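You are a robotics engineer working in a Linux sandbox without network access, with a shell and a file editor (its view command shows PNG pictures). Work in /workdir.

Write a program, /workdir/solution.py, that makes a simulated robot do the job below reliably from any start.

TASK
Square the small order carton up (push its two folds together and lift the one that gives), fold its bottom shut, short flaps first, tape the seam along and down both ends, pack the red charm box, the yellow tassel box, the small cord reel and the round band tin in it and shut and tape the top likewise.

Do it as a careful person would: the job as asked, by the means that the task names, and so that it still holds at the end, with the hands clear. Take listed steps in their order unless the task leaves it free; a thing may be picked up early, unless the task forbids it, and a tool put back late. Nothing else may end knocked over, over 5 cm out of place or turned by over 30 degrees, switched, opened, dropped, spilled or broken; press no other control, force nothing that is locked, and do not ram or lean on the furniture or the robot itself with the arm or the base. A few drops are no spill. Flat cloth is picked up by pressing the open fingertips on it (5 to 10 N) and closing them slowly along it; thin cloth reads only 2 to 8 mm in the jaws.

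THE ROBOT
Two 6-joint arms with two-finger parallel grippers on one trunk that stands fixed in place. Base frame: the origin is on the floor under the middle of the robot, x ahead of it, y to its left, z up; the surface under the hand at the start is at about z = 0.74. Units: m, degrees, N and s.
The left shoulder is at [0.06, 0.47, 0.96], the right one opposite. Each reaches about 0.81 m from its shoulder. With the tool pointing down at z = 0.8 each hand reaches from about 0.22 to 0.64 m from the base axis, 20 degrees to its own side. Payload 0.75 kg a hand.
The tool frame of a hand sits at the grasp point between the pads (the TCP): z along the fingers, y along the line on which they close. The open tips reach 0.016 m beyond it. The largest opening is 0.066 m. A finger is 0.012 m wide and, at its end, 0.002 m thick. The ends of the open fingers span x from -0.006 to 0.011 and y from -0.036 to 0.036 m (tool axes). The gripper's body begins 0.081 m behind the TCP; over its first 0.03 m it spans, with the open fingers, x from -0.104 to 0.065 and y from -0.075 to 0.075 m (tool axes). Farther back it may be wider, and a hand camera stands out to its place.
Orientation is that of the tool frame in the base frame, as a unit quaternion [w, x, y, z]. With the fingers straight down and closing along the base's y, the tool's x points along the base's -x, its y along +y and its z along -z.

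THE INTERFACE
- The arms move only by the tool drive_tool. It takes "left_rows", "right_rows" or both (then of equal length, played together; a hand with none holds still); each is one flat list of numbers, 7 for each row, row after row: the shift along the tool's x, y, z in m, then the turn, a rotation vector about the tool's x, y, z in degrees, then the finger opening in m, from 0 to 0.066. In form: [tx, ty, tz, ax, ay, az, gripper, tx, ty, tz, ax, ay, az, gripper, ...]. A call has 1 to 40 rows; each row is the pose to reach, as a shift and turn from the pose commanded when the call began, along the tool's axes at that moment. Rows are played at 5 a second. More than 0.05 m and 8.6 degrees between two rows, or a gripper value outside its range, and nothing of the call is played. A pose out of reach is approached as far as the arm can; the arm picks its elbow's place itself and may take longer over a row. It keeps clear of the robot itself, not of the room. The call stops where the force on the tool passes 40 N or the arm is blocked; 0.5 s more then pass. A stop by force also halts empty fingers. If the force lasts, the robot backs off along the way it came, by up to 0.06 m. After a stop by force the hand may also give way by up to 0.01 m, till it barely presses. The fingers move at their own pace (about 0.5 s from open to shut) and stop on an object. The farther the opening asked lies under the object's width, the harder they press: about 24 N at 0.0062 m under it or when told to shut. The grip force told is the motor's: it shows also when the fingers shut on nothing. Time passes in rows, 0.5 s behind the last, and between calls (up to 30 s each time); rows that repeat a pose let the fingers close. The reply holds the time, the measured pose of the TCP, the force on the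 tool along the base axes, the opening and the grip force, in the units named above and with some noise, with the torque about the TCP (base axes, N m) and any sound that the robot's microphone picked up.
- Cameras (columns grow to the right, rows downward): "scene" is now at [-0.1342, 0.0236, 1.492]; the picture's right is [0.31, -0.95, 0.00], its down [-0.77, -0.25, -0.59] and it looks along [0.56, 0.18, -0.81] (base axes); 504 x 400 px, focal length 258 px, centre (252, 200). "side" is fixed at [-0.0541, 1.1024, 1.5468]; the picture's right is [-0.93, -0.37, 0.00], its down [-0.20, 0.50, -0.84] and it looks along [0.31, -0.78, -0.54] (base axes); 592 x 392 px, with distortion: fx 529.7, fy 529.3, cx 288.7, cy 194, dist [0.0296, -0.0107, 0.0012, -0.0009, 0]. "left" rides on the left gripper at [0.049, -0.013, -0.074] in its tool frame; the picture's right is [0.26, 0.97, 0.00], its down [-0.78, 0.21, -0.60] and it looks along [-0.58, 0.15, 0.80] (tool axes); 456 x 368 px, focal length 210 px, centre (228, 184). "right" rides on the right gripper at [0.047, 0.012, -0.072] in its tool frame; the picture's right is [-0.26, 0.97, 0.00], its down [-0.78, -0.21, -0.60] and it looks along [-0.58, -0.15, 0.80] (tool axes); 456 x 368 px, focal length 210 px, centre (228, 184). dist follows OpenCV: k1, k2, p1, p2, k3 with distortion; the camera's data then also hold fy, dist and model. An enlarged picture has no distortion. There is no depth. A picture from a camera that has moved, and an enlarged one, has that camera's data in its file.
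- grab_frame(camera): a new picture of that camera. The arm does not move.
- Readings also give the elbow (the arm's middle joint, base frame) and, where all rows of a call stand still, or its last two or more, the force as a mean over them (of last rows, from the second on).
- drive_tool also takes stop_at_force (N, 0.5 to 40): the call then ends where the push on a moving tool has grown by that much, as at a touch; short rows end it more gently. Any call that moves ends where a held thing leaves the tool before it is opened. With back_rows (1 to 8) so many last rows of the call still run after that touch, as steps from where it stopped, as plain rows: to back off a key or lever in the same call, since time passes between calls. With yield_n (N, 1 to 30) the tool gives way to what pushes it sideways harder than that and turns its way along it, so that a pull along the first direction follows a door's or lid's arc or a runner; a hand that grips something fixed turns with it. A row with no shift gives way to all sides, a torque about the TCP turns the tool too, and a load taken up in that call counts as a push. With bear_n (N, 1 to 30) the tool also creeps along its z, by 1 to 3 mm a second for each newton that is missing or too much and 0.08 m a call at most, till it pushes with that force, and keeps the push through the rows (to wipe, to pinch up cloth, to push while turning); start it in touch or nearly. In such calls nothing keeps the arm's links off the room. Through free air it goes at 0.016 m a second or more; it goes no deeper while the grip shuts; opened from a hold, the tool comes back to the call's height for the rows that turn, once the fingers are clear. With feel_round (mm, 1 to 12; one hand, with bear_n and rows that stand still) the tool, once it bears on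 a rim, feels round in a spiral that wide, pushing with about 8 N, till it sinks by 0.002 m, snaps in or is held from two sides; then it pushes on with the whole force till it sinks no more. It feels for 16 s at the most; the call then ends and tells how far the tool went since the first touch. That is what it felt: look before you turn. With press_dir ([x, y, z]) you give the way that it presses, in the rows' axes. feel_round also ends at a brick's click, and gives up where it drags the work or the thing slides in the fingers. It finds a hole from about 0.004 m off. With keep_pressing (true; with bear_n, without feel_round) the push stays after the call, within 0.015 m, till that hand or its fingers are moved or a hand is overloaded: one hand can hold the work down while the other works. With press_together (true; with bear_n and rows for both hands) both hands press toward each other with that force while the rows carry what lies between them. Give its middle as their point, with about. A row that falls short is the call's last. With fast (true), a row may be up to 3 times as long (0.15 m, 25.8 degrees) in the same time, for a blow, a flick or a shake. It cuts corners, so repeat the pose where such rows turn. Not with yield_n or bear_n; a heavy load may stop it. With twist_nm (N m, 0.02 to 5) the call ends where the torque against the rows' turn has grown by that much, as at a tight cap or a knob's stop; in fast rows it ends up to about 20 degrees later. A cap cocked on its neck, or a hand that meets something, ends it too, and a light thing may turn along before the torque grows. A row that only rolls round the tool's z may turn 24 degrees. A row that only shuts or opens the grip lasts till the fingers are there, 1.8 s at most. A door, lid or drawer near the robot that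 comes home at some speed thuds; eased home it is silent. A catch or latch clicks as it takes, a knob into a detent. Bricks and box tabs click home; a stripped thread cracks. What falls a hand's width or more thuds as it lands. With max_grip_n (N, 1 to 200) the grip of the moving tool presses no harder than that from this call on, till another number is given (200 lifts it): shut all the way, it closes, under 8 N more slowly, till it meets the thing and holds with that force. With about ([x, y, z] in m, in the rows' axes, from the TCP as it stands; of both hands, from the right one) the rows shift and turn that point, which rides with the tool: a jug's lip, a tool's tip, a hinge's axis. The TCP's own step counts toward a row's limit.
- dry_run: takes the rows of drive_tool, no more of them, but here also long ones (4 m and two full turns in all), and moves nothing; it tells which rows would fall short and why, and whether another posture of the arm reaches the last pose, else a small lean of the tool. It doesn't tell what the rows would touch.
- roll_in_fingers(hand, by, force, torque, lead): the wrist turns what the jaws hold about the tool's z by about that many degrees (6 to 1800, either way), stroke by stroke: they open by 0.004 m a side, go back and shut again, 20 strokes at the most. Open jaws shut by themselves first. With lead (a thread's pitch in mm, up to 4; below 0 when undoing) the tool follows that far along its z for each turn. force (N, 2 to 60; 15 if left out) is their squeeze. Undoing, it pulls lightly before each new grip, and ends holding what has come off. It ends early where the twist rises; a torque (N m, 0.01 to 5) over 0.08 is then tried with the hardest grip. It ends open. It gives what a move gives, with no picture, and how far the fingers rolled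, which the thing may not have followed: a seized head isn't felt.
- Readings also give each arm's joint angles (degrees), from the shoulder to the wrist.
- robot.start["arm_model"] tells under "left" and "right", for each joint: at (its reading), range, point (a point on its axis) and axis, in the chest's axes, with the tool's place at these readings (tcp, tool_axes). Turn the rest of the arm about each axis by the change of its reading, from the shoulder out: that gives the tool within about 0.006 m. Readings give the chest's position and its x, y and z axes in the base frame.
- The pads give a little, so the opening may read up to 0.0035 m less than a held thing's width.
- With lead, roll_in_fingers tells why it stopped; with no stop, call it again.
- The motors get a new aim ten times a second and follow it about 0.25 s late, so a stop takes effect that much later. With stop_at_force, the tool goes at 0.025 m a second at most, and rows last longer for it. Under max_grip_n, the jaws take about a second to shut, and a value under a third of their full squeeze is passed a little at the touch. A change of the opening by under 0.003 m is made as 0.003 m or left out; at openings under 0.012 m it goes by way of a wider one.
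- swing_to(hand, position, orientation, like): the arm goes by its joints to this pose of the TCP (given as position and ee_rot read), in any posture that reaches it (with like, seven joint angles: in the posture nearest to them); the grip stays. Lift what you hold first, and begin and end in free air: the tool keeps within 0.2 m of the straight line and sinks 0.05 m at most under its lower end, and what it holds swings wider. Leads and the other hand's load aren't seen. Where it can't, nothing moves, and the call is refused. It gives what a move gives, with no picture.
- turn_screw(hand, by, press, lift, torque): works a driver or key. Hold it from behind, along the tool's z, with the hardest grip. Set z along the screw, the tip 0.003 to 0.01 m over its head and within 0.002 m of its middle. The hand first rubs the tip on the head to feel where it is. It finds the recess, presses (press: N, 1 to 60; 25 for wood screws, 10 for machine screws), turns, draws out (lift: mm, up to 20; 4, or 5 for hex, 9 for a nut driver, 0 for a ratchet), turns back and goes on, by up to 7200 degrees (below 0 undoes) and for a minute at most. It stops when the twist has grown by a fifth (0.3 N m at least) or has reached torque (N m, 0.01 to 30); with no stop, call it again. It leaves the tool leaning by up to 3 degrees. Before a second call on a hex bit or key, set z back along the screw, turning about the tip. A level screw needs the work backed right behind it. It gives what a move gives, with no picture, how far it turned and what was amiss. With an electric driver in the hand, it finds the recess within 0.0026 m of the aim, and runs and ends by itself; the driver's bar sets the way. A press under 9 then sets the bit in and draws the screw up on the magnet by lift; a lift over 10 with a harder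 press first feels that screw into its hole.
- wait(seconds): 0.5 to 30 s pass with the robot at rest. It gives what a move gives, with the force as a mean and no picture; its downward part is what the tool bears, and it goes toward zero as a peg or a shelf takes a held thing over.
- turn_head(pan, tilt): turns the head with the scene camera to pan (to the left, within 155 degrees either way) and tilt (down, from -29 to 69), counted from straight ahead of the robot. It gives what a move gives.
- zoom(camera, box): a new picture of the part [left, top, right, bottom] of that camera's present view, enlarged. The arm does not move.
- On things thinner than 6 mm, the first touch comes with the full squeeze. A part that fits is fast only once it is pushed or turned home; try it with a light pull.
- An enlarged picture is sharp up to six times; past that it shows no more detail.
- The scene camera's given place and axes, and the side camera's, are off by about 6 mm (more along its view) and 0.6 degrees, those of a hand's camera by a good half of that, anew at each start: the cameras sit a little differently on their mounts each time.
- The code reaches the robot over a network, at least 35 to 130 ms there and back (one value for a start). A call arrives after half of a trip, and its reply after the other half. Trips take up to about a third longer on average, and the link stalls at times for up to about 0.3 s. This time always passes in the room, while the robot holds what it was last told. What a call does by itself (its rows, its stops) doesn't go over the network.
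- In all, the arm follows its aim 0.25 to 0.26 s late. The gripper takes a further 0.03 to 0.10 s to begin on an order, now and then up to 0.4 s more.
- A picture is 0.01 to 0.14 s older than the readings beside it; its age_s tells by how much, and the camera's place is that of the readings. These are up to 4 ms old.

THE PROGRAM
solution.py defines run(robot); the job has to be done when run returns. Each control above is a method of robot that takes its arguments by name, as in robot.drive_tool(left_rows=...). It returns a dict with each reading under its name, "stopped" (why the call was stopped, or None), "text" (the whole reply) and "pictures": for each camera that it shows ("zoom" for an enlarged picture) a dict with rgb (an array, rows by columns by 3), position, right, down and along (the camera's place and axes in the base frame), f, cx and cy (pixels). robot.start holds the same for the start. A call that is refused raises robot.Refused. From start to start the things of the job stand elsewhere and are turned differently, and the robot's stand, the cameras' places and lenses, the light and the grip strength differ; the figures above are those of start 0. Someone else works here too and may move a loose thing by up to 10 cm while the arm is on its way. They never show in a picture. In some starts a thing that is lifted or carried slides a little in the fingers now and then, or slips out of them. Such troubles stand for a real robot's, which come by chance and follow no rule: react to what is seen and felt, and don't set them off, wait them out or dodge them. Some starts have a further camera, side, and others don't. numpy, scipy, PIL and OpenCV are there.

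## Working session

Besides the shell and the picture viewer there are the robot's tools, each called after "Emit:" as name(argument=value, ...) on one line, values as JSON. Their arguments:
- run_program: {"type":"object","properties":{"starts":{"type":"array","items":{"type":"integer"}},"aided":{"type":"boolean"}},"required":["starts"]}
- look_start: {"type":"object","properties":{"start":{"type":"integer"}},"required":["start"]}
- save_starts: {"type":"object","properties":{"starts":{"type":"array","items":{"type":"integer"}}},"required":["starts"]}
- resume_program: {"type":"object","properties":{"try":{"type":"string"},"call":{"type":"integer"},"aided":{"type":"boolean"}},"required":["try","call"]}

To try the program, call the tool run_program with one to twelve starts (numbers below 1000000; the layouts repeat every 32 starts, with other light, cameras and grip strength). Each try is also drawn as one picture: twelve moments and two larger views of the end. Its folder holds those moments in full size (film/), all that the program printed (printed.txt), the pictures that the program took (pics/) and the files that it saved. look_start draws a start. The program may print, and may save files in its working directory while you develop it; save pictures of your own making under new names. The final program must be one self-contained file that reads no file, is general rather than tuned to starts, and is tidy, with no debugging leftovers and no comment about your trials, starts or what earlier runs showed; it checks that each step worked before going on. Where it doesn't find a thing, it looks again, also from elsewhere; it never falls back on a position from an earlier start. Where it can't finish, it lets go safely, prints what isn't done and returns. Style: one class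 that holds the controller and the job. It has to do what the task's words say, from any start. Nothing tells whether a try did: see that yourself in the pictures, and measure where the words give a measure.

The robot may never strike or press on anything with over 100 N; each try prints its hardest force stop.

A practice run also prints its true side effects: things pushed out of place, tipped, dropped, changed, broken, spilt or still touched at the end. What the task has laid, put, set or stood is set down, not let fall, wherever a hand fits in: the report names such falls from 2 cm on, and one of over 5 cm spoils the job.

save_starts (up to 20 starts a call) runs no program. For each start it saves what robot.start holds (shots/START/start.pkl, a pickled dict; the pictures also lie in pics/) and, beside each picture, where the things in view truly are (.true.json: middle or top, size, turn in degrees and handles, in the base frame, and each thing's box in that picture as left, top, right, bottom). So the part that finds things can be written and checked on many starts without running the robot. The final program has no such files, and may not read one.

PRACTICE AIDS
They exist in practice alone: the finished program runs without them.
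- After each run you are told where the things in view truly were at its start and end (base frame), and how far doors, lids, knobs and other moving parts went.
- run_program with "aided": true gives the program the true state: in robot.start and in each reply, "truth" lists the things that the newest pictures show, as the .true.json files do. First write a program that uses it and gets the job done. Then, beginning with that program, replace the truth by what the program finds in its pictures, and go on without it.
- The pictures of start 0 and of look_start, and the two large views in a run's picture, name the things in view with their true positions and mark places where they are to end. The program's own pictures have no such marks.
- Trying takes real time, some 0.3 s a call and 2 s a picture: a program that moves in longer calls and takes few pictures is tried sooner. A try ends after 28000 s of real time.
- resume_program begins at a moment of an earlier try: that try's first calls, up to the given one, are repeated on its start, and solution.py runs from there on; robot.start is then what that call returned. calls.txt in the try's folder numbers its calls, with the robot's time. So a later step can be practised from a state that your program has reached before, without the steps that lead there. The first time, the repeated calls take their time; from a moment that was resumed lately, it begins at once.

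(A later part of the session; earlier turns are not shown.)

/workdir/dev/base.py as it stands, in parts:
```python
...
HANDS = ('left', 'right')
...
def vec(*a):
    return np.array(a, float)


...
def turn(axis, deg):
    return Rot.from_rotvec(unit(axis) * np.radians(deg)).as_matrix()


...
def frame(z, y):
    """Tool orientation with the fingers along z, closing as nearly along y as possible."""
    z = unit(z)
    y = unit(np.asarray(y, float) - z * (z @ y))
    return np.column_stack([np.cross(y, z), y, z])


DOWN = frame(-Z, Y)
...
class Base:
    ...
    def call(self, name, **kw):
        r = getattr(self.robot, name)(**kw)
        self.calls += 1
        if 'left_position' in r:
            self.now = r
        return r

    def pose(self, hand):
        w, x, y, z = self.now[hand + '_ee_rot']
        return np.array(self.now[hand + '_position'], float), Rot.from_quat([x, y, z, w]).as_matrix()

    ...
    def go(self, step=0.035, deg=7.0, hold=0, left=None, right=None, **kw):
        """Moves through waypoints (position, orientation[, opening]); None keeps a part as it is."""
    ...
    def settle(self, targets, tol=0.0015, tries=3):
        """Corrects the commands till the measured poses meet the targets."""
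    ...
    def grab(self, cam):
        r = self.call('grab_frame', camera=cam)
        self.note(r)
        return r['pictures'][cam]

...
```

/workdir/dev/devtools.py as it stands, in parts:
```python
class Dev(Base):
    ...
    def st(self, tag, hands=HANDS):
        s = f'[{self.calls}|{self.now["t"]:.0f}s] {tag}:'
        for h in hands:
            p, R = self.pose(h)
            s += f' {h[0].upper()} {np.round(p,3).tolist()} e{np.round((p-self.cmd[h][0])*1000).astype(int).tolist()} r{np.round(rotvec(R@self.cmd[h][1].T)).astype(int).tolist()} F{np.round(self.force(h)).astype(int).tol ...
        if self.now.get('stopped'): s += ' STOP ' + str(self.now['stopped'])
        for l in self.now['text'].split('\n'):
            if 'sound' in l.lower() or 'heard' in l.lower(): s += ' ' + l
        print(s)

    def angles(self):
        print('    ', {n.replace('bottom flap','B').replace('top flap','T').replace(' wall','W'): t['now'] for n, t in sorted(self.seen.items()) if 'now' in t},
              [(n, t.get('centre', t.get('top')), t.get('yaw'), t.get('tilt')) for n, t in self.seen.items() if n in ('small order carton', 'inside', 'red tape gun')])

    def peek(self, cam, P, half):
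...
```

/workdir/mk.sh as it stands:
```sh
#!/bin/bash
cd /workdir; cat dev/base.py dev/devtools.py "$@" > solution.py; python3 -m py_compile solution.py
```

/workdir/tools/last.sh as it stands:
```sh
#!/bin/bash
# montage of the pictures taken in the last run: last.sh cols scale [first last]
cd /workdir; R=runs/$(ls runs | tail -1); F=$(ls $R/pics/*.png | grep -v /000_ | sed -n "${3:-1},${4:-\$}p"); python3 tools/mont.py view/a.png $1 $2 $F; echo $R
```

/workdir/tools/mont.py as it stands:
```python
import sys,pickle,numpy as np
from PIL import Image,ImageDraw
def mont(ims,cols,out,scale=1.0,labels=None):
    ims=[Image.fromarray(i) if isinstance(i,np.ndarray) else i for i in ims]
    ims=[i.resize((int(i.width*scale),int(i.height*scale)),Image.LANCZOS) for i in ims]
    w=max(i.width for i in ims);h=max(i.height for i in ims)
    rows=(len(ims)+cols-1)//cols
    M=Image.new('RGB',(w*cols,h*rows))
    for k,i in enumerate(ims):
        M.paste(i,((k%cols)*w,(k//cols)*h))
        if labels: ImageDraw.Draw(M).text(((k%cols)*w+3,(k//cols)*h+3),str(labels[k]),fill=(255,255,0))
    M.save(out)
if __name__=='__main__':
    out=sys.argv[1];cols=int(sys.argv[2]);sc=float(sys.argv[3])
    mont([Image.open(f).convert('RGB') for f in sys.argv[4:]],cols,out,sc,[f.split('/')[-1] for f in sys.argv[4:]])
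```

```bash
cd /workdir; tools/last.sh 3 1; cat runs/$(ls runs|tail -1)/printed.txt
```

```text
runs/005_start0
[1|3s] above: L [0.429, 0.279, 0.855] e[-3, -1, 1] r[0, 0, 0] F[-3, 0, 1] g50.0 R [0.431, -0.178, 0.856] e[-1, 1, 2] r[1, 0, 0] F[-1, 0, 0] g50.0
[2|4s] low: L [0.434, 0.277, 0.788] e[2, -3, 5] r[0, -1, 0] F[0, -1, 0] g50.0 R [0.433, -0.175, 0.79] e[1, 4, 6] r[1, 0, 0] F[1, -1, 1] g50.0
[3|7s] touch left: L [0.432, 0.278, 0.762] e[0, 0, 0] r[0, 0, 0] F[0, 0, 4] g50.0 R [0.432, -0.174, 0.789] e[0, 4, 5] r[1, 0, 0] F[-1, 0, 1] g50.0 STOP stopped in row 9 (left hand): the force on the tool changed by as much as was asked; the commanded pose now lies on the row's line, as far along as the tool got
[4|10s] touch right: L [0.431, 0.278, 0.762] e[0, 0, 0] r[0, 0, 0] F[-1, 0, 2] g50.0 R [0.432, -0.174, 0.76] e[0, 0, 0] r[0, 0, 0] F[-1, 0, 4] g50.2 STOP stopped in row 11 (right hand): the force on the tool changed by as much as was asked; the commanded pose now lies on the row's line, as far along as the tool got
{'left': np.float64(0.7479435935394491), 'right': np.float64(0.7449990754074136)}
[5|11s] in: L [0.429, 0.267, 0.763] e[-3, 2, 1] r[0, 0, 0] F[0, 1, 2] g50.0 R [0.432, -0.166, 0.762] e[1, -2, 2] r[0, 0, 0] F[-2, -2, 1] g50.0
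     {'back B': 0.0, 'back T': 0.0, 'backW': 178.0, 'front B': 0.0, 'front T': 0.0, 'left B': 0.0, 'left T': 0.0, 'leftW': 2.0} [('small order carton', [0.432, 0.135, 0.742], -90.0, 0), ('inside', [0.387, 0.135, 0.828], -90.0, None), ('red tape gun', [0.461, -0.338, 0.769], 5.0, 0)]
[7|12s] in2: L [0.43, 0.266, 0.763] e[-3, 3, 1] r[0, 0, 0] F[-3, 2, 2] g49.8 R [0.434, -0.164, 0.763] e[2, -5, 0] r[-1, 0, -1] F[-1, -2, 0] g50.0
[8|14s] in3: L [0.43, 0.266, 0.763] e[-2, 3, 1] r[0, 0, 0] F[-2, 2, 1] g49.8 R [0.434, -0.163, 0.765] e[2, -9, -7] r[-1, 0, -1] F[-1, -2, -2] g50.0
     {'back B': 0.0, 'back T': 0.0, 'backW': 178.0, 'front B': 0.0, 'front T': 0.0, 'left B': 0.0, 'left T': 0.0, 'leftW': 2.0} [('small order carton', [0.432, 0.137, 0.742], -89.0, 0), ('inside', [0.387, 0.137, 0.829], -89.0, None), ('red tape gun', [0.461, -0.338, 0.769], 5.0, 0)]
[10|16s] 30: L [0.433, 0.269, 0.764] e[1, 6, 2] r[0, 0, 1] F[0, 3, 4] g50.0 R [0.437, -0.137, 0.82] e[5, -10, -10] r[-1, 0, -1] F[1, 1, -1] g50.0
     {'back B': 0.3, 'back T': 0.3, 'backW': 178.0, 'front B': 0.0, 'front T': 0.0, 'left B': 0.0, 'left T': 0.0, 'leftW': 2.0} [('small order carton', [0.435, 0.142, 0.742], -89.0, 0), ('inside', [0.39, 0.141, 0.828], -89.0, None), ('red tape gun', [0.461, -0.338, 0.769], 5.0, 0)]
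[12|18s] 60: L [0.436, 0.265, 0.764] e[4, 0, 4] r[0, -1, 0] F[0, 1, 2] g49.8 R [0.43, -0.075, 0.879] e[-3, -1, -3] r[-1, 0, 0] F[-1, -1, 1] g50.0
     {'back B': 0.3, 'back T': 0.3, 'backW': 178.0, 'front B': 0.0, 'front T': 0.0, 'left B': 0.0, 'left T': 0.0, 'leftW': 2.0} [('small order carton', [0.435, 0.136, 0.742], -89.0, 0), ('inside', [0.39, 0.136, 0.828], -89.0, None), ('red tape gun', [0.461, -0.338, 0.769], 5.0, 0)]
[14|19s] 80: L [0.435, 0.266, 0.771] e[3, -1, 3] r[0, -1, 0] F[0, 0, 1] g50.0 R [0.43, -0.029, 0.896] e[-2, -2, 0] r[-1, 0, 0] F[-2, -2, 1] g50.0
     {'back B': 0.3, 'back T': 0.3, 'backW': 178.0, 'front B': 0.0, 'front T': 0.0, 'left B': 0.0, 'left T': 0.0, 'leftW': 2.0} [('small order carton', [0.435, 0.136, 0.742], -89.0, 0), ('inside', [0.39, 0.136, 0.828], -89.0, None), ('red tape gun', [0.461, -0.338, 0.769], 5.0, 0)]
[16|21s] 90: L [0.434, 0.27, 0.789] e[2, 0, 3] r[0, -1, 0] F[1, 0, 1] g50.0 R [0.43, -0.001, 0.899] e[-2, 0, 0] r[-1, 0, 1] F[-1, -2, 0] g50.0
     {'back B': 0.3, 'back T': 0.3, 'backW': 178.0, 'front B': 0.0, 'front T': 0.0, 'left B': 0.0, 'left T': 0.0, 'leftW': 2.0} [('small order carton', [0.435, 0.136, 0.742], -89.0, 0), ('inside', [0.39, 0.136, 0.828], -89.0, None), ('red tape gun', [0.461, -0.338, 0.769], 5.0, 0)]
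saved a at call 17
[18|23s] back: L [0.434, 0.27, 0.789] e[2, 0, 3] r[0, -1, 0] F[-1, 0, 1] g50.0 R [0.432, -0.126, 0.897] e[0, 2, -7] r[-1, 0, 0] F[3, 3, -2] g50.0
     {'back B': 0.3, 'back T': 0.3, 'backW': 178.0, 'front B': 0.0, 'front T': 0.0, 'left B': 0.0, 'left T': 0.0, 'leftW': 2.0} [('small order carton', [0.435, 0.136, 0.742], -89.0, 0), ('inside', [0.39, 0.136, 0.828], -89.0, None), ('red tape gun', [0.461, -0.338, 0.769], 5.0, 0)]
     {'back B': 0.3, 'back T': 0.3, 'backW': 178.0, 'front B': 0.0, 'front T': 0.0, 'left B': 0.0, 'left T': 0.0, 'leftW': 2.0, 'right B': -0.1} [('small order carton', [0.435, 0.136, 0.742], -89.0, 0), ('inside', [0.39, 0.136, 0.828], -89.0, None), ('red tape gun', [0.461, -0.338, 0.769], 5.0, 0)]
38.89496636390686
```

View /workdir/view/a.png

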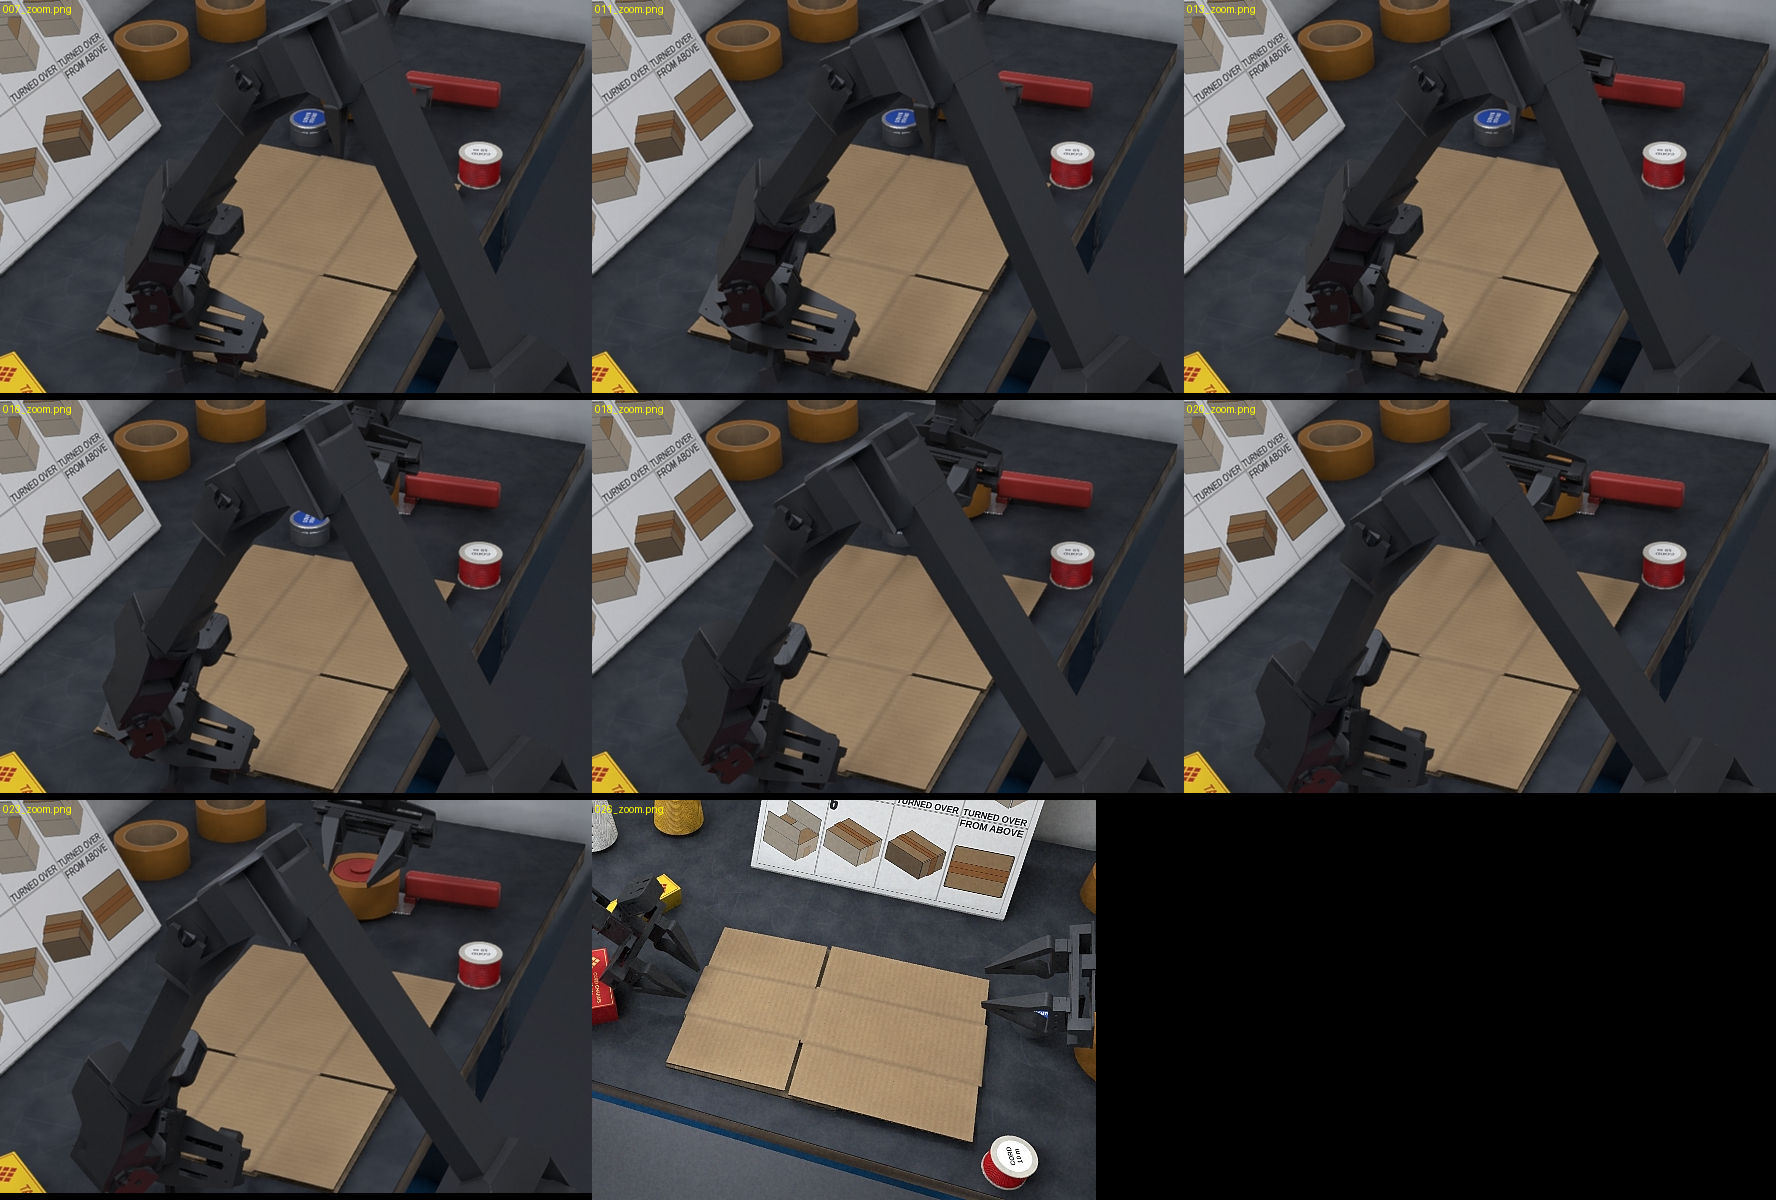

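```bash
cd /workdir; python3 - <<'E'
s=open('dev/devtools.py').read()
s=s.replace("""        print('    ', {n.replace('bottom flap','B').replace('top flap','T').replace(' wall','W'): t['now'] for n, t in sorted(self.seen.items()) if 'now' in t},
              [(n, t.get('centre', t.get('top')), t.get('yaw'), t.get('tilt')) for n, t in self.seen.items() if n in ('small order carton', 'inside', 'red tape gun')])""",
"""        a = ' '.join(n[0] + n.split()[1][0].upper() + '%.0f' % t['now'] for n, t in sorted(self.seen.items(), key=lambda e: e[0].split()[1:] + [e[0]]) if 'now' in t and len(n.split()) > 1)
        b = ' '.join(f"{n.split()[-1]}{t.get('centre', t.get('top'))}y{t.get('yaw')}t{t.get('tilt')}" for n, t in self.seen.items() if n in ('small order carton', 'red tape gun'))
        print('    ', a, b)""")
s=s.replace("s += ' STOP ' + str(self.now['stopped'])","s += ' STOP ' + str(self.now['stopped'])[11:95]")
s=s.replace("        print(s)\n","        print(s.replace(', ', ','))\n")
open('dev/devtools.py','w').write(s)
E
cat > dev/e1.py <<'E'

def tipped(tip, R):
    return tip - 0.016 * R[:, 2]

def run(robot):
    j = Dev(robot)
    x0 = 0.432
    RL = lambda t: turn(X, -t) @ frame(-Z, X)
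    RR = lambda t: turn(X, t) @ frame(-Z, -X)
    g = 0.05
    L = lambda y, z, t: (tipped(vec(x0, y, z), RL(t)), RL(t), g)
    Rr = lambda y, z, t: (tipped(vec(x0, y, z), RR(t)), RR(t), g)
    zl, zr = .748, .745
    j.call('turn_head', pan=5, tilt=52)
    j.views.pop('scene', 0)
    for d in (0.01,0.02,0.03,0.04):
        j.go(step=0.004, left=L(.257-d*.7,zl-.002,30), right=Rr(-.157+d,zr-.002+d*.3,25)); j.st('in')
        j.peek('scene', [x0,0.05,0.8], 0.33); j.angles()
    j.go(step=0.004, right=Rr(-.157+d,zr+.03,25)); j.st('up')
    j.peek('scene', [x0,0.05,0.8], 0.33); j.angles()
    j.go(step=0.004, right=Rr(-.157+d,zr+.05,30)); j.st('up')
    j.peek('scene', [x0,0.05,0.8], 0.33); j.angles()
    print(time.time()-j.t0)
E
./mk.sh dev/e1.py
```

```text
(no output)
```

Emit:
resume_program(try="005_start0", call=5, aided=true)

```text
start 0: the program ran to its end; ended at 21 s after 14 calls; force stops 0; side effects: order carton right is still touched; order carton left is still touched; picture: runs/006_start0/film.png
truly, at the start (base frame, m): small order carton middle [0.432, 0.135, 0.742], turned -90.0 degrees; red charm box middle [0.384, 0.394, 0.758], turned -149.0 degrees; small order carton inside top [0.387, 0.135, 0.828], turned -90.0 degrees; yellow tassel box middle [0.562, 0.394, 0.756], turned 148.0 degrees; small cord reel middle [0.285, -0.196, 0.759], turned 19.0 degrees; round band tin middle [0.524, -0.213, 0.755], turned 101.0 degrees; small order carton left bottom flap middle [0.342, 0.17, 0.749], turned to 0.0 degrees (shut 90.0, open 0.0); small order carton left wall middle [0.432, 0.17, 0.749], turned to 2.0 degrees (shut 90.0, open 0.0); small order carton front bottom flap middle [0.338, 0.135, 0.742], turned to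 0.0 degrees (shut 90.0, open 0.0); small order carton back bottom flap middle [0.338, -0.035, 0.752], turned to 0.0 degrees (shut 90.0, open 0.0); small order carton left top flap middle [0.522, 0.17, 0.749], turned to 0.0 degrees (shut 90.0, open 0.0); small order carton back wall middle [0.432, -0.035, 0.752], turned to 178.0 degrees (shut 90.0, open 0.0); small order carton front top flap middle [0.526, 0.135, 0.742], turned to 0.0 degrees (shut 90.0, open 0.0); small order carton back top flap middle [0.526, -0.035, 0.752], turned to 0.0 degrees (shut 90.0, open 0.0)
truly, at the end (base frame, m): small order carton middle [0.442, 0.135, 0.751], turned -88.0 degrees; red charm box middle [0.384, 0.394, 0.758], turned -149.0 degrees; small order carton inside top [0.397, 0.14, 0.838], turned -88.0 degrees; yellow tassel box middle [0.562, 0.394, 0.756], turned 148.0 degrees; small cord reel middle [0.285, -0.196, 0.759], turned 19.0 degrees; round band tin middle [0.524, -0.213, 0.755], turned 101.0 degrees; small order carton left wall middle [0.44, 0.171, 0.755], turned to 2.1 degrees (shut 90.0, open 0.0); small order carton right wall middle [0.449, -0.069, 0.77], turned to 2.0 degrees (shut 90.0, open 0.0); small order carton left bottom flap middle [0.35, 0.168, 0.755], turned to 0.0 degrees (shut 90.0, open 0.0); small order carton left top flap middle [0.53, 0.174, 0.755], turned to 0.0 degrees (shut 90.0, open 0.0); small order carton right top flap middle [0.538, -0.066, 0.77], turned to -0.0 degrees (shut 90.0, open 0.0); small order carton back wall middle [0.447, -0.033, 0.774], turned to 178.0 degrees (shut 90.0, open 0.0); small order carton right bottom flap middle [0.359, -0.072, 0.77], turned to -0.0 degrees (shut 90.0, open 0.0); small order carton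 front bottom flap middle [0.348, 0.132, 0.751], turned to 0.0 degrees (shut 90.0, open 0.0); small order carton front top flap middle [0.535, 0.138, 0.751], turned to 0.0 degrees (shut 90.0, open 0.0); small order carton back top flap middle [0.541, -0.03, 0.774], turned to 0.0 degrees (shut 90.0, open 0.0)
truly, parts that move: small order carton left bottom flap turns from 90 (shut) to 0 (open) degrees: 0 at the start, 0 to 0 on the way, 0 at the end; small order carton left wall turns from 90 (shut) to 0 (open) degrees: 2 at the start, 2 to 2.1 on the way, 2.1 at the end; small order carton front bottom flap turns from 90 (shut) to 0 (open) degrees: 0 at the start, 0 to 0 on the way, 0 at the end; small order carton back bottom flap turns from 90 (shut) to 0 (open) degrees: 0 at the start, 0 to 0 on the way, 0 at the end; small order carton left top flap turns from 90 (shut) to 0 (open) degrees: 0 at the start, 0 to 0 on the way, 0 at the end; small order carton back wall turns from 90 (shut) to 0 (open) degrees: 178 at the start, 178 to 178 on the way, 178 at the end; small order carton front top flap turns from 90 (shut) to 0 (open) degrees: 0 at the start, 0 to 0 on the way, 0 at the end; small order carton back top flap turns from 90 (shut) to 0 (open) degrees: 0 at the start, 0 to 0 on the way, 0 at the end
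[2|14s] in: L [0.434,0.264,0.763] e[2,6,4] r[0,0,0] F[-10,8,12] g51.6 R [0.438,-0.164,0.76] e[6,-10,-1] r[0,0,-1] F[-4,-7,5] g50.2
     bB0 fB0 lB0 rB-0 bT0 fT0 lT0 bW178 lW2 carton[0.432, 0.136, 0.742]y-90.0t0 gun[0.461, -0.338, 0.769]y5.0t0
[5|15s] in: L [0.435,0.264,0.763] e[3,13,3] r[0,0,1] F[-13,12,16] g51.2 R [0.444,-0.162,0.759] e[12,-19,-4] r[-1,0,-3] F[-3,-11,1] g50.0
     bB0 fB0 lB0 rB-0 bT0 fT0 lT0 bW178 lW2 carton[0.435, 0.136, 0.742]y-89.0t0 gun[0.461, -0.338, 0.769]y5.0t0
[7|16s] in: L [0.436,0.263,0.763] e[5,19,3] r[1,0,1] F[-17,19,22] g51.0 R [0.448,-0.163,0.76] e[16,-29,-7] r[-1,0,-3] F[-2,-15,1] g50.0
     bB0 fB0 lB0 rB-0 bT0 fT0 lT0 bW178 lW2 carton[0.437, 0.135, 0.742]y-88.0t0 gun[0.461, -0.338, 0.769]y5.0t0
[9|18s] in: L [0.439,0.263,0.763] e[7,26,3] r[1,0,1] F[-18,22,26] g51.6 R [0.454,-0.162,0.76] e[22,-39,-9] r[-2,0,-2] F[-2,-20,1] g50.0
     bB0 fB0 lB0 rB-0 bT0 fT0 lT0 bW178 lW2 carton[0.441, 0.135, 0.742]y-88.0t0 gun[0.461, -0.338, 0.769]y5.0t0
[11|19s] up: L [0.44,0.262,0.763] e[8,25,4] r[1,0,1] F[-15,20,24] g52.6 R [0.452,-0.163,0.768] e[20,-39,-22] r[-2,1,-2] F[2,-14,-2] g49.8
     bB0 fB0 lB0 rB-0 bT0 fT0 lT0 bW178 lW2 carton[0.441, 0.135, 0.745]y-88.0t1 gun[0.461, -0.338, 0.769]y5.0t0
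[13|21s] up: L [0.441,0.263,0.763] e[9,26,4] r[1,0,1] F[-13,23,24] g52.4 R [0.454,-0.162,0.79] e[22,-37,-19] r[-3,0,-2] F[3,-16,-2] g49.8
     bB0 fB0 lB0 rB-0 bT0 fT0 lT0 bW178 lW2 carton[0.442, 0.135, 0.751]y-88.0t4 gun[0.461, -0.338, 0.769]y5.0t0
25.12214231491089
```

```bash
cd /workdir; sed -i "s/'%.0f' % t\['now'\]/'%.4g' % t['now']/" dev/devtools.py; cat > dev/e1.py <<'E'

def tipped(tip, R):
    return tip - 0.016 * R[:, 2]

def run(robot):
    j = Dev(robot)
    x0 = 0.432
    RL = lambda t: turn(X, -t) @ frame(-Z, X)
    RR = lambda t: turn(X, t) @ frame(-Z, -X)
    g = 0.05
    L = lambda y, z, t: (tipped(vec(x0, y, z), RL(t)), RL(t), g)
    Rr = lambda y, z, t: (tipped(vec(x0, y, z), RR(t)), RR(t), g)
    j.cmd['left']=L(.257-.028,.746,30)[:2]; j.cmd['right']=Rr(-.117,.795,30)[:2]
    j.views.pop('scene', 0)
    j.peek('scene', [x0,0.05,0.8], 0.33); j.angles()
    j.grab('left'); j.grab('right')
    for d in (0.05,0.06,0.07,0.08,0.09):
        j.go(step=0.004, right=Rr(-.157+d,.795+(d-.04)*.5,30)); j.st('in')
        j.peek('scene', [x0,0.05,0.8], 0.33); j.angles()
        if j.now['stopped']: break
    print(time.time()-j.t0)
E
./mk.sh dev/e1.py; cat runs/006_start0/calls.txt | tail -3
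```

```text
17 19.4 s zoom
18 21.1 s drive_tool
19 21.2 s zoom
```

Emit:
resume_program(try="006_start0", call=18, aided=true)

```text
start 0: the program ran to its end; ended at 26 s after 10 calls; force stops 0; side effects: order carton right is still touched; order carton left is still touched; picture: runs/007_start0/film.png
truly, at the start (base frame, m): small order carton middle [0.432, 0.135, 0.742], turned -90.0 degrees; red charm box middle [0.384, 0.394, 0.758], turned -149.0 degrees; small order carton inside top [0.387, 0.135, 0.828], turned -90.0 degrees; yellow tassel box middle [0.562, 0.394, 0.756], turned 148.0 degrees; small cord reel middle [0.285, -0.196, 0.759], turned 19.0 degrees; round band tin middle [0.524, -0.213, 0.755], turned 101.0 degrees; small order carton left bottom flap middle [0.342, 0.17, 0.749], turned to 0.0 degrees (shut 90.0, open 0.0); small order carton left wall middle [0.432, 0.17, 0.749], turned to 2.0 degrees (shut 90.0, open 0.0); small order carton front bottom flap middle [0.338, 0.135, 0.742], turned to 0.0 degrees (shut 90.0, open 0.0); small order carton back bottom flap middle [0.338, -0.035, 0.752], turned to 0.0 degrees (shut 90.0, open 0.0); small order carton left top flap middle [0.522, 0.17, 0.749], turned to 0.0 degrees (shut 90.0, open 0.0); small order carton back wall middle [0.432, -0.035, 0.752], turned to 178.0 degrees (shut 90.0, open 0.0); small order carton front top flap middle [0.526, 0.135, 0.742], turned to 0.0 degrees (shut 90.0, open 0.0); small order carton back top flap middle [0.526, -0.035, 0.752], turned to 0.0 degrees (shut 90.0, open 0.0)
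truly, at the end (base frame, m): small order carton middle [0.448, 0.137, 0.755], turned -86.0 degrees; red charm box middle [0.384, 0.394, 0.758], turned -149.0 degrees; small order carton inside top [0.403, 0.144, 0.841], turned -86.0 degrees; yellow tassel box middle [0.562, 0.394, 0.756], turned 148.0 degrees; small cord reel middle [0.285, -0.196, 0.759], turned 19.0 degrees; round band tin middle [0.524, -0.213, 0.755], turned 101.0 degrees; small order carton left wall middle [0.445, 0.172, 0.758], turned to 2.0 degrees (shut 90.0, open 0.0); small order carton right wall middle [0.461, -0.066, 0.781], turned to 2.0 degrees (shut 90.0, open 0.0); small order carton left bottom flap middle [0.356, 0.166, 0.758], turned to 0.0 degrees (shut 90.0, open 0.0); small order carton left top flap middle [0.535, 0.178, 0.758], turned to 0.0 degrees (shut 90.0, open 0.0); small order carton right top flap middle [0.551, -0.06, 0.781], turned to -0.0 degrees (shut 90.0, open 0.0); small order carton back wall middle [0.459, -0.031, 0.784], turned to 178.0 degrees (shut 90.0, open 0.0); small order carton right bottom flap middle [0.372, -0.072, 0.781], turned to -0.0 degrees (shut 90.0, open 0.0); small order carton front bottom flap middle [0.354, 0.131, 0.755], turned to 0.0 degrees (shut 90.0, open 0.0); small order carton front top flap middle [0.541, 0.143, 0.755], turned to 0.0 degrees (shut 90.0, open 0.0); small order carton back top flap middle [0.553, -0.024, 0.784], turned to 0.0 degrees (shut 90.0, open 0.0)
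truly, parts that move: small order carton left bottom flap turns from 90 (shut) to 0 (open) degrees: 0 at the start, 0 to 0 on the way, 0 at the end; small order carton left wall turns from 90 (shut) to 0 (open) degrees: 2 at the start, 2 to 2.1 on the way, 2 at the end; small order carton front bottom flap turns from 90 (shut) to 0 (open) degrees: 0 at the start, 0 to 0 on the way, 0 at the end; small order carton back bottom flap turns from 90 (shut) to 0 (open) degrees: 0 at the start, 0 to 0 on the way, 0 at the end; small order carton left top flap turns from 90 (shut) to 0 (open) degrees: 0 at the start, 0 to 0 on the way, 0 at the end; small order carton back wall turns from 90 (shut) to 0 (open) degrees: 178 at the start, 178 to 178 on the way, 178 at the end; small order carton front top flap turns from 90 (shut) to 0 (open) degrees: 0 at the start, 0 to 0 on the way, 0 at the end; small order carton back top flap turns from 90 (shut) to 0 (open) degrees: 0 at the start, 0 to 0 on the way, 0 at the end
     bB0 fB0 lB0 rB-0 bT0 fT0 lT0 bW178 lW2.1 carton[0.442, 0.135, 0.751]y-88.0t4 gun[0.461, -0.338, 0.769]y5.0t0
[5|23s] in: L [0.442,0.263,0.763] e[10,26,4] r[1,0,1] F[-13,23,24] g52.2 R [0.457,-0.162,0.792] e[25,-47,-21] r[-3,0,-2] F[-1,-20,-1] g50.0
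     fB0 lB0 rB-0 bT0 fT0 lT0 rT-0 bW178 lW2.1 rW2 carton[0.443, 0.135, 0.752]y-88.0t5
[7|24s] in: L [0.442,0.263,0.764] e[10,26,4] r[1,0,1] F[-16,24,23] g52.2 R [0.462,-0.161,0.798] e[31,-56,-21] r[-3,-1,-2] F[-1,-27,1] g50.2
     fB0 lB0 rB-0 bT0 fT0 lT0 rT-0 bW178 lW2.1 rW2 carton[0.445, 0.136, 0.753]y-87.0t6
[9|26s] in: L [0.443,0.264,0.764] e[11,27,4] r[1,0,2] F[-2,2,3] g50.4 R [0.469,-0.159,0.804] e[0,0,0] r[0,0,0] F[0,1,0] g50.0 STOP row 3 (right hand): the arm was blocked (hand on something outside); the commanded p
     fB0 lB0 rB-0 bT0 fT0 lT0 rT-0 bW178 lW2 rW2 carton[0.448, 0.137, 0.755]y-86.0t6
11.459999322891235
```

```bash
cd /workdir; tools/last.sh 2 1.5 1 4
```

```text
runs/007_start0
```

View /workdir/view/a.png

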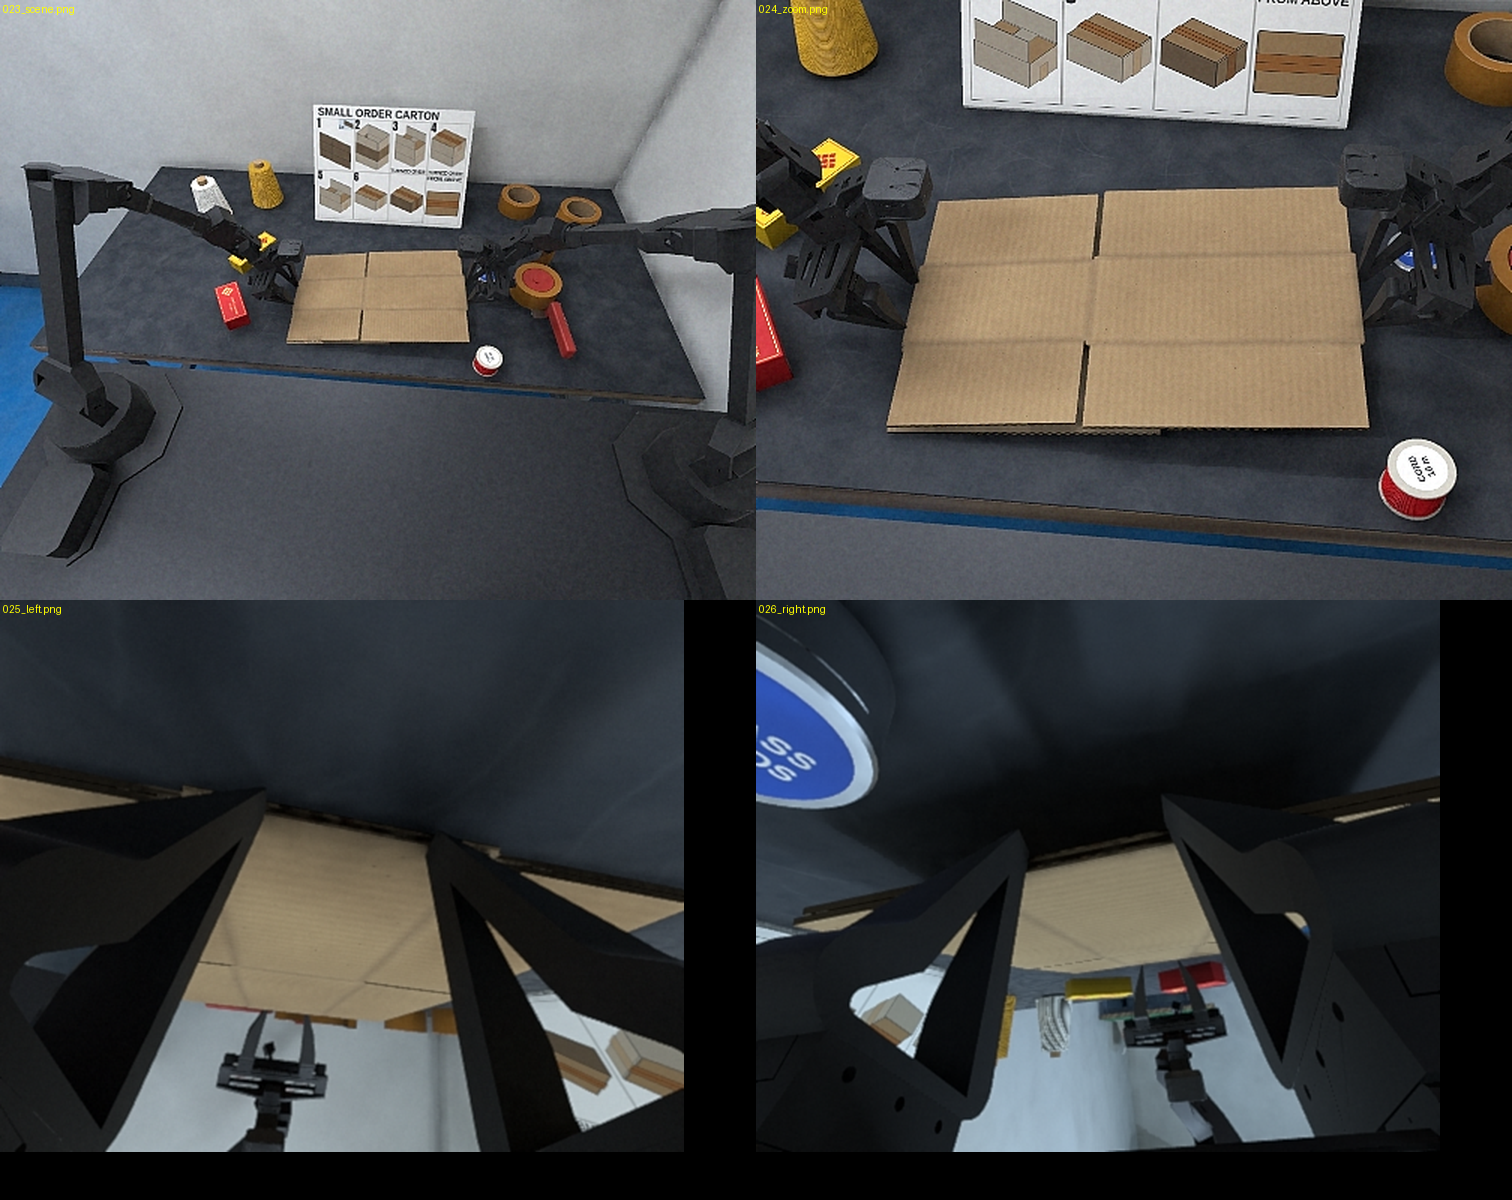

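```bash
cd /workdir; cat > dev/e1.py <<'E'

def tipped(tip, R):
    return tip - 0.016 * R[:, 2]

def run(robot):
    j = Dev(robot)
    x0 = 0.432
    RL = lambda t: turn(X, -t) @ DOWN
    RR = lambda t: turn(X, t) @ DOWN
    g = 0.0
    L = lambda y, z, t=35: (tipped(vec(x0, y, z), RL(t)), RL(t), g)
    Rr = lambda y, z, t=35: (tipped(vec(x0, y, z), RR(t)), RR(t), g)
    j.call('turn_head', pan=5, tilt=52); j.views.pop('scene', 0)
    j.go(left=L(.272,.84), right=Rr(-.172,.84))
    j.go(left=L(.272,.76), right=Rr(-.172,.76)); j.st('low')
    zt = {}
    for h in HANDS:
        p,R = j.cmd[h]
        j.go(step=0.004, stop_at_force=3, **{h:(p-Z*0.05,R)}); j.st('touch '+h,[h])
        zt[h] = j.pose(h)[0][2] + 0.016*R[2,2]
    zl, zr = zt['left']+0.001, zt['right']+0.007
    j.settle({'left':L(.262,zl)[:2], 'right':Rr(-.162,zr)[:2]}, tol=0.0008); j.st('set')
    c={h:j.cmd[h] for h in HANDS}
    for d in (0.012,0.02,0.03,0.04):
        j.go(step=0.004, left=(c['left'][0]-Y*d,None), right=(c['right'][0]+Y*d+Z*d*.3,None)); j.st('in')
        j.peek('scene', [x0,0.05,0.8], 0.33); j.angles()
    j.grab('left'); j.grab('right')
    j.go(step=0.004, right=(j.cmd['right'][0]+Z*.03,None)); j.st('up')
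    j.peek('scene', [x0,0.05,0.8], 0.33); j.angles()
    print(time.time()-j.t0)
E
./mk.sh dev/e1.py
```

```text
(no output)
```

Emit:
run_program(starts=[0], aided=true)

```text
start 0: the program ran to its end; ended at 20 s after 21 calls; force stops 0; side effects: order carton is still touched; order carton left is still touched; picture: runs/008_start0/film.png
truly, at the start (base frame, m): small order carton middle [0.432, 0.135, 0.742], turned -90.0 degrees; red charm box middle [0.384, 0.394, 0.758], turned -149.0 degrees; small order carton inside top [0.387, 0.135, 0.828], turned -90.0 degrees; yellow tassel box middle [0.562, 0.394, 0.756], turned 148.0 degrees; small cord reel middle [0.285, -0.196, 0.759], turned 19.0 degrees; round band tin middle [0.524, -0.213, 0.755], turned 101.0 degrees; small order carton left bottom flap middle [0.342, 0.17, 0.749], turned to 0.0 degrees (shut 90.0, open 0.0); small order carton left wall middle [0.432, 0.17, 0.749], turned to 2.0 degrees (shut 90.0, open 0.0); small order carton front bottom flap middle [0.338, 0.135, 0.742], turned to 0.0 degrees (shut 90.0, open 0.0); small order carton back bottom flap middle [0.338, -0.035, 0.752], turned to 0.0 degrees (shut 90.0, open 0.0); small order carton left top flap middle [0.522, 0.17, 0.749], turned to 0.0 degrees (shut 90.0, open 0.0); small order carton back wall middle [0.432, -0.035, 0.752], turned to 178.0 degrees (shut 90.0, open 0.0); small order carton front top flap middle [0.526, 0.135, 0.742], turned to 0.0 degrees (shut 90.0, open 0.0); small order carton back top flap middle [0.526, -0.035, 0.752], turned to 0.0 degrees (shut 90.0, open 0.0)
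truly, at the end (base frame, m): small order carton middle [0.434, 0.104, 0.743], turned -90.0 degrees; red charm box middle [0.384, 0.394, 0.758], turned -149.0 degrees; small order carton inside top [0.389, 0.103, 0.83], turned -90.0 degrees; yellow tassel box middle [0.562, 0.394, 0.756], turned 148.0 degrees; small cord reel middle [0.282, -0.205, 0.759], turned 17.0 degrees; round band tin middle [0.524, -0.213, 0.755], turned 101.0 degrees; small order carton back wall middle [0.432, -0.066, 0.751], turned to 178.0 degrees (shut 90.0, open 0.0); small order carton left wall middle [0.434, 0.139, 0.751], turned to 2.0 degrees (shut 90.0, open 0.0); small order carton right bottom flap middle [0.342, -0.101, 0.744], turned to -0.0 degrees (shut 90.0, open 0.0); small order carton left bottom flap middle [0.344, 0.14, 0.751], turned to 0.0 degrees (shut 90.0, open 0.0); small order carton back top flap middle [0.526, -0.067, 0.751], turned to 0.0 degrees (shut 90.0, open 0.0); small order carton back bottom flap middle [0.338, -0.065, 0.751], turned to -0.0 degrees (shut 90.0, open 0.0); small order carton left top flap middle [0.524, 0.138, 0.751], turned to 0.0 degrees (shut 90.0, open 0.0); small order carton front bottom flap middle [0.34, 0.105, 0.743], turned to 0.0 degrees (shut 90.0, open 0.0); small order carton front top flap middle [0.527, 0.103, 0.743], turned to 0.0 degrees (shut 90.0, open 0.0); red tape gun middle [0.461, -0.338, 0.769], turned 5.0 degrees
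truly, parts that move: small order carton left bottom flap turns from 90 (shut) to 0 (open) degrees: 0 at the start, 0 to 0 on the way, 0 at the end; small order carton left wall turns from 90 (shut) to 0 (open) degrees: 2 at the start, 2 to 2 on the way, 2 at the end; small order carton front bottom flap turns from 90 (shut) to 0 (open) degrees: 0 at the start, 0 to 0 on the way, 0 at the end; small order carton back bottom flap turns from 90 (shut) to 0 (open) degrees: 0 at the start, 0 to 0 on the way, -0 at the end; small order carton left top flap turns from 90 (shut) to 0 (open) degrees: 0 at the start, 0 to 0 on the way, 0 at the end; small order carton back wall turns from 90 (shut) to 0 (open) degrees: 178 at the start, 178 to 178 on the way, 178 at the end; small order carton front top flap turns from 90 (shut) to 0 (open) degrees: 0 at the start, 0 to 0 on the way, 0 at the end; small order carton back top flap turns from 90 (shut) to 0 (open) degrees: 0 at the start, 0 to 0 on the way, 0 at the end
[3|5s] low: L [0.434,0.278,0.779] e[2,-3,5] r[0,-1,0] F[1,-1,2] g0.0 R [0.432,-0.178,0.777] e[0,3,4] r[1,0,0] F[0,0,1] g0.0
[4|7s] touch left: L [0.433,0.278,0.759] e[0,0,0] r[0,0,0] F[0,-1,6] g0.0 STOP row 7 (left hand): the force on the tool changed by as much as was asked; the comman
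[5|9s] touch right: R [0.429,-0.175,0.76] e[0,0,0] r[0,0,0] F[0,2,4] g0.0 STOP row 7 (right hand): the force on the tool changed by as much as was asked; the comma
[8|12s] set: L [0.432,0.271,0.76] e[-1,2,-2] r[0,0,0] F[0,0,0] g0.0 R [0.434,-0.169,0.77] e[0,-4,-6] r[-1,1,0] F[2,1,-2] g0.0
[9|13s] in: L [0.432,0.262,0.76] e[-2,5,-2] r[0,0,0] F[-1,2,0] g0.0 R [0.432,-0.159,0.774] e[-1,-6,-6] r[-1,1,-1] F[0,0,-2] g0.0
     bB0 fB0 lB0 rB-0 bT0 fT0 lT0 bW178 lW2 carton[0.432, 0.133, 0.742]y-90.0t0 gun[0.461, -0.338, 0.769]y5.0t0
[12|15s] in: L [0.432,0.252,0.762] e[-2,3,0] r[0,0,0] F[-1,2,1] g0.0 R [0.434,-0.15,0.778] e[0,-6,-4] r[0,1,0] F[0,-1,-1] g0.0
     bB0 fB0 lB0 rB-0 bT0 fT0 lT0 bW178 lW2 carton[0.432, 0.123, 0.742]y-90.0t0 gun[0.461, -0.338, 0.769]y5.0t0
[14|16s] in: L [0.434,0.243,0.764] e[0,4,1] r[0,0,0] F[-1,1,1] g0.0 R [0.434,-0.141,0.782] e[1,-6,-3] r[0,1,-1] F[-1,-1,-1] g0.0
     bB0 fB0 lB0 rB-0 bT0 fT0 lT0 bW178 lW2 carton[0.433, 0.114, 0.743]y-90.0t1 gun[0.461, -0.338, 0.769]y5.0t0
[16|17s] in: L [0.433,0.233,0.764] e[-1,4,2] r[0,0,0] F[-2,1,1] g0.0 R [0.435,-0.13,0.788] e[1,-5,-1] r[0,1,0] F[-1,-1,0] g0.0
     bB-0 fB0 lB0 rB-0 bT0 fT0 lT0 bW178 lW2 carton[0.433, 0.104, 0.743]y-90.0t1 gun[0.461, -0.338, 0.769]y5.0t0
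[20|20s] up: L [0.434,0.233,0.764] e[0,4,2] r[0,0,0] F[-2,1,1] g0.0 R [0.433,-0.131,0.809] e[0,-6,-9] r[-1,1,-1] F[0,0,-2] g0.0
     bB-0 fB0 lB0 rB-0 bT0 fT0 lT0 bW178 lW2 carton[0.434, 0.104, 0.743]y-90.0t1 gun[0.461, -0.338, 0.769]y5.0t0
27.53509545326233
```

```bash
cd /workdir; cat > dev/e1.py <<'E'

def tipped(tip, R):
    return tip - 0.016 * R[:, 2]

def run(robot):
    j = Dev(robot)
    x0 = 0.432
    RL = lambda t: turn(X, -t) @ frame(-Z, X)
    RR = lambda t: turn(X, t) @ frame(-Z, -X)
    g = 0.05
    L = lambda y, z, t=16: (tipped(vec(x0, y, z), RL(t)), RL(t), g)
    Rr = lambda y, z, t=45: (tipped(vec(x0, y, z), RR(t)), RR(t), g)
    j.call('turn_head', pan=5, tilt=52); j.views.pop('scene', 0)
    j.go(left=L(.272,.84), right=Rr(-.172,.84))
    j.go(left=L(.272,.76), right=Rr(-.172,.765)); j.st('low')
    zt = {}
    for h in HANDS:
        p,R = j.cmd[h]
        j.go(step=0.004, stop_at_force=3, **{h:(p-Z*0.05,R)}); j.st('touch '+h,[h])
        zt[h] = j.pose(h)[0][2] + 0.016*R[2,2]
    c={h:j.cmd[h] for h in HANDS}
    for d in (0.018,0.03,0.04,0.05):
        j.go(step=0.004, left=(c['left'][0]-Y*d-Z*.003,None), right=(c['right'][0]+Y*d-Z*.003,None)); j.st('in')
        j.peek('scene', [x0,0.05,0.8], 0.33); j.angles()
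    j.grab('left'); j.grab('right')
    j.go(step=0.004, right=(j.cmd['right'][0]+Z*.03,None)); j.st('up')
    j.peek('scene', [x0,0.05,0.8], 0.33); j.angles()
    j.go(step=0.004, right=(j.cmd['right'][0]+Z*.02+Y*.01,None)); j.st('up')
    j.peek('scene', [x0,0.05,0.8], 0.33); j.angles()
    print(time.time()-j.t0)
E
./mk.sh dev/e1.py
```

```text
(no output)
```

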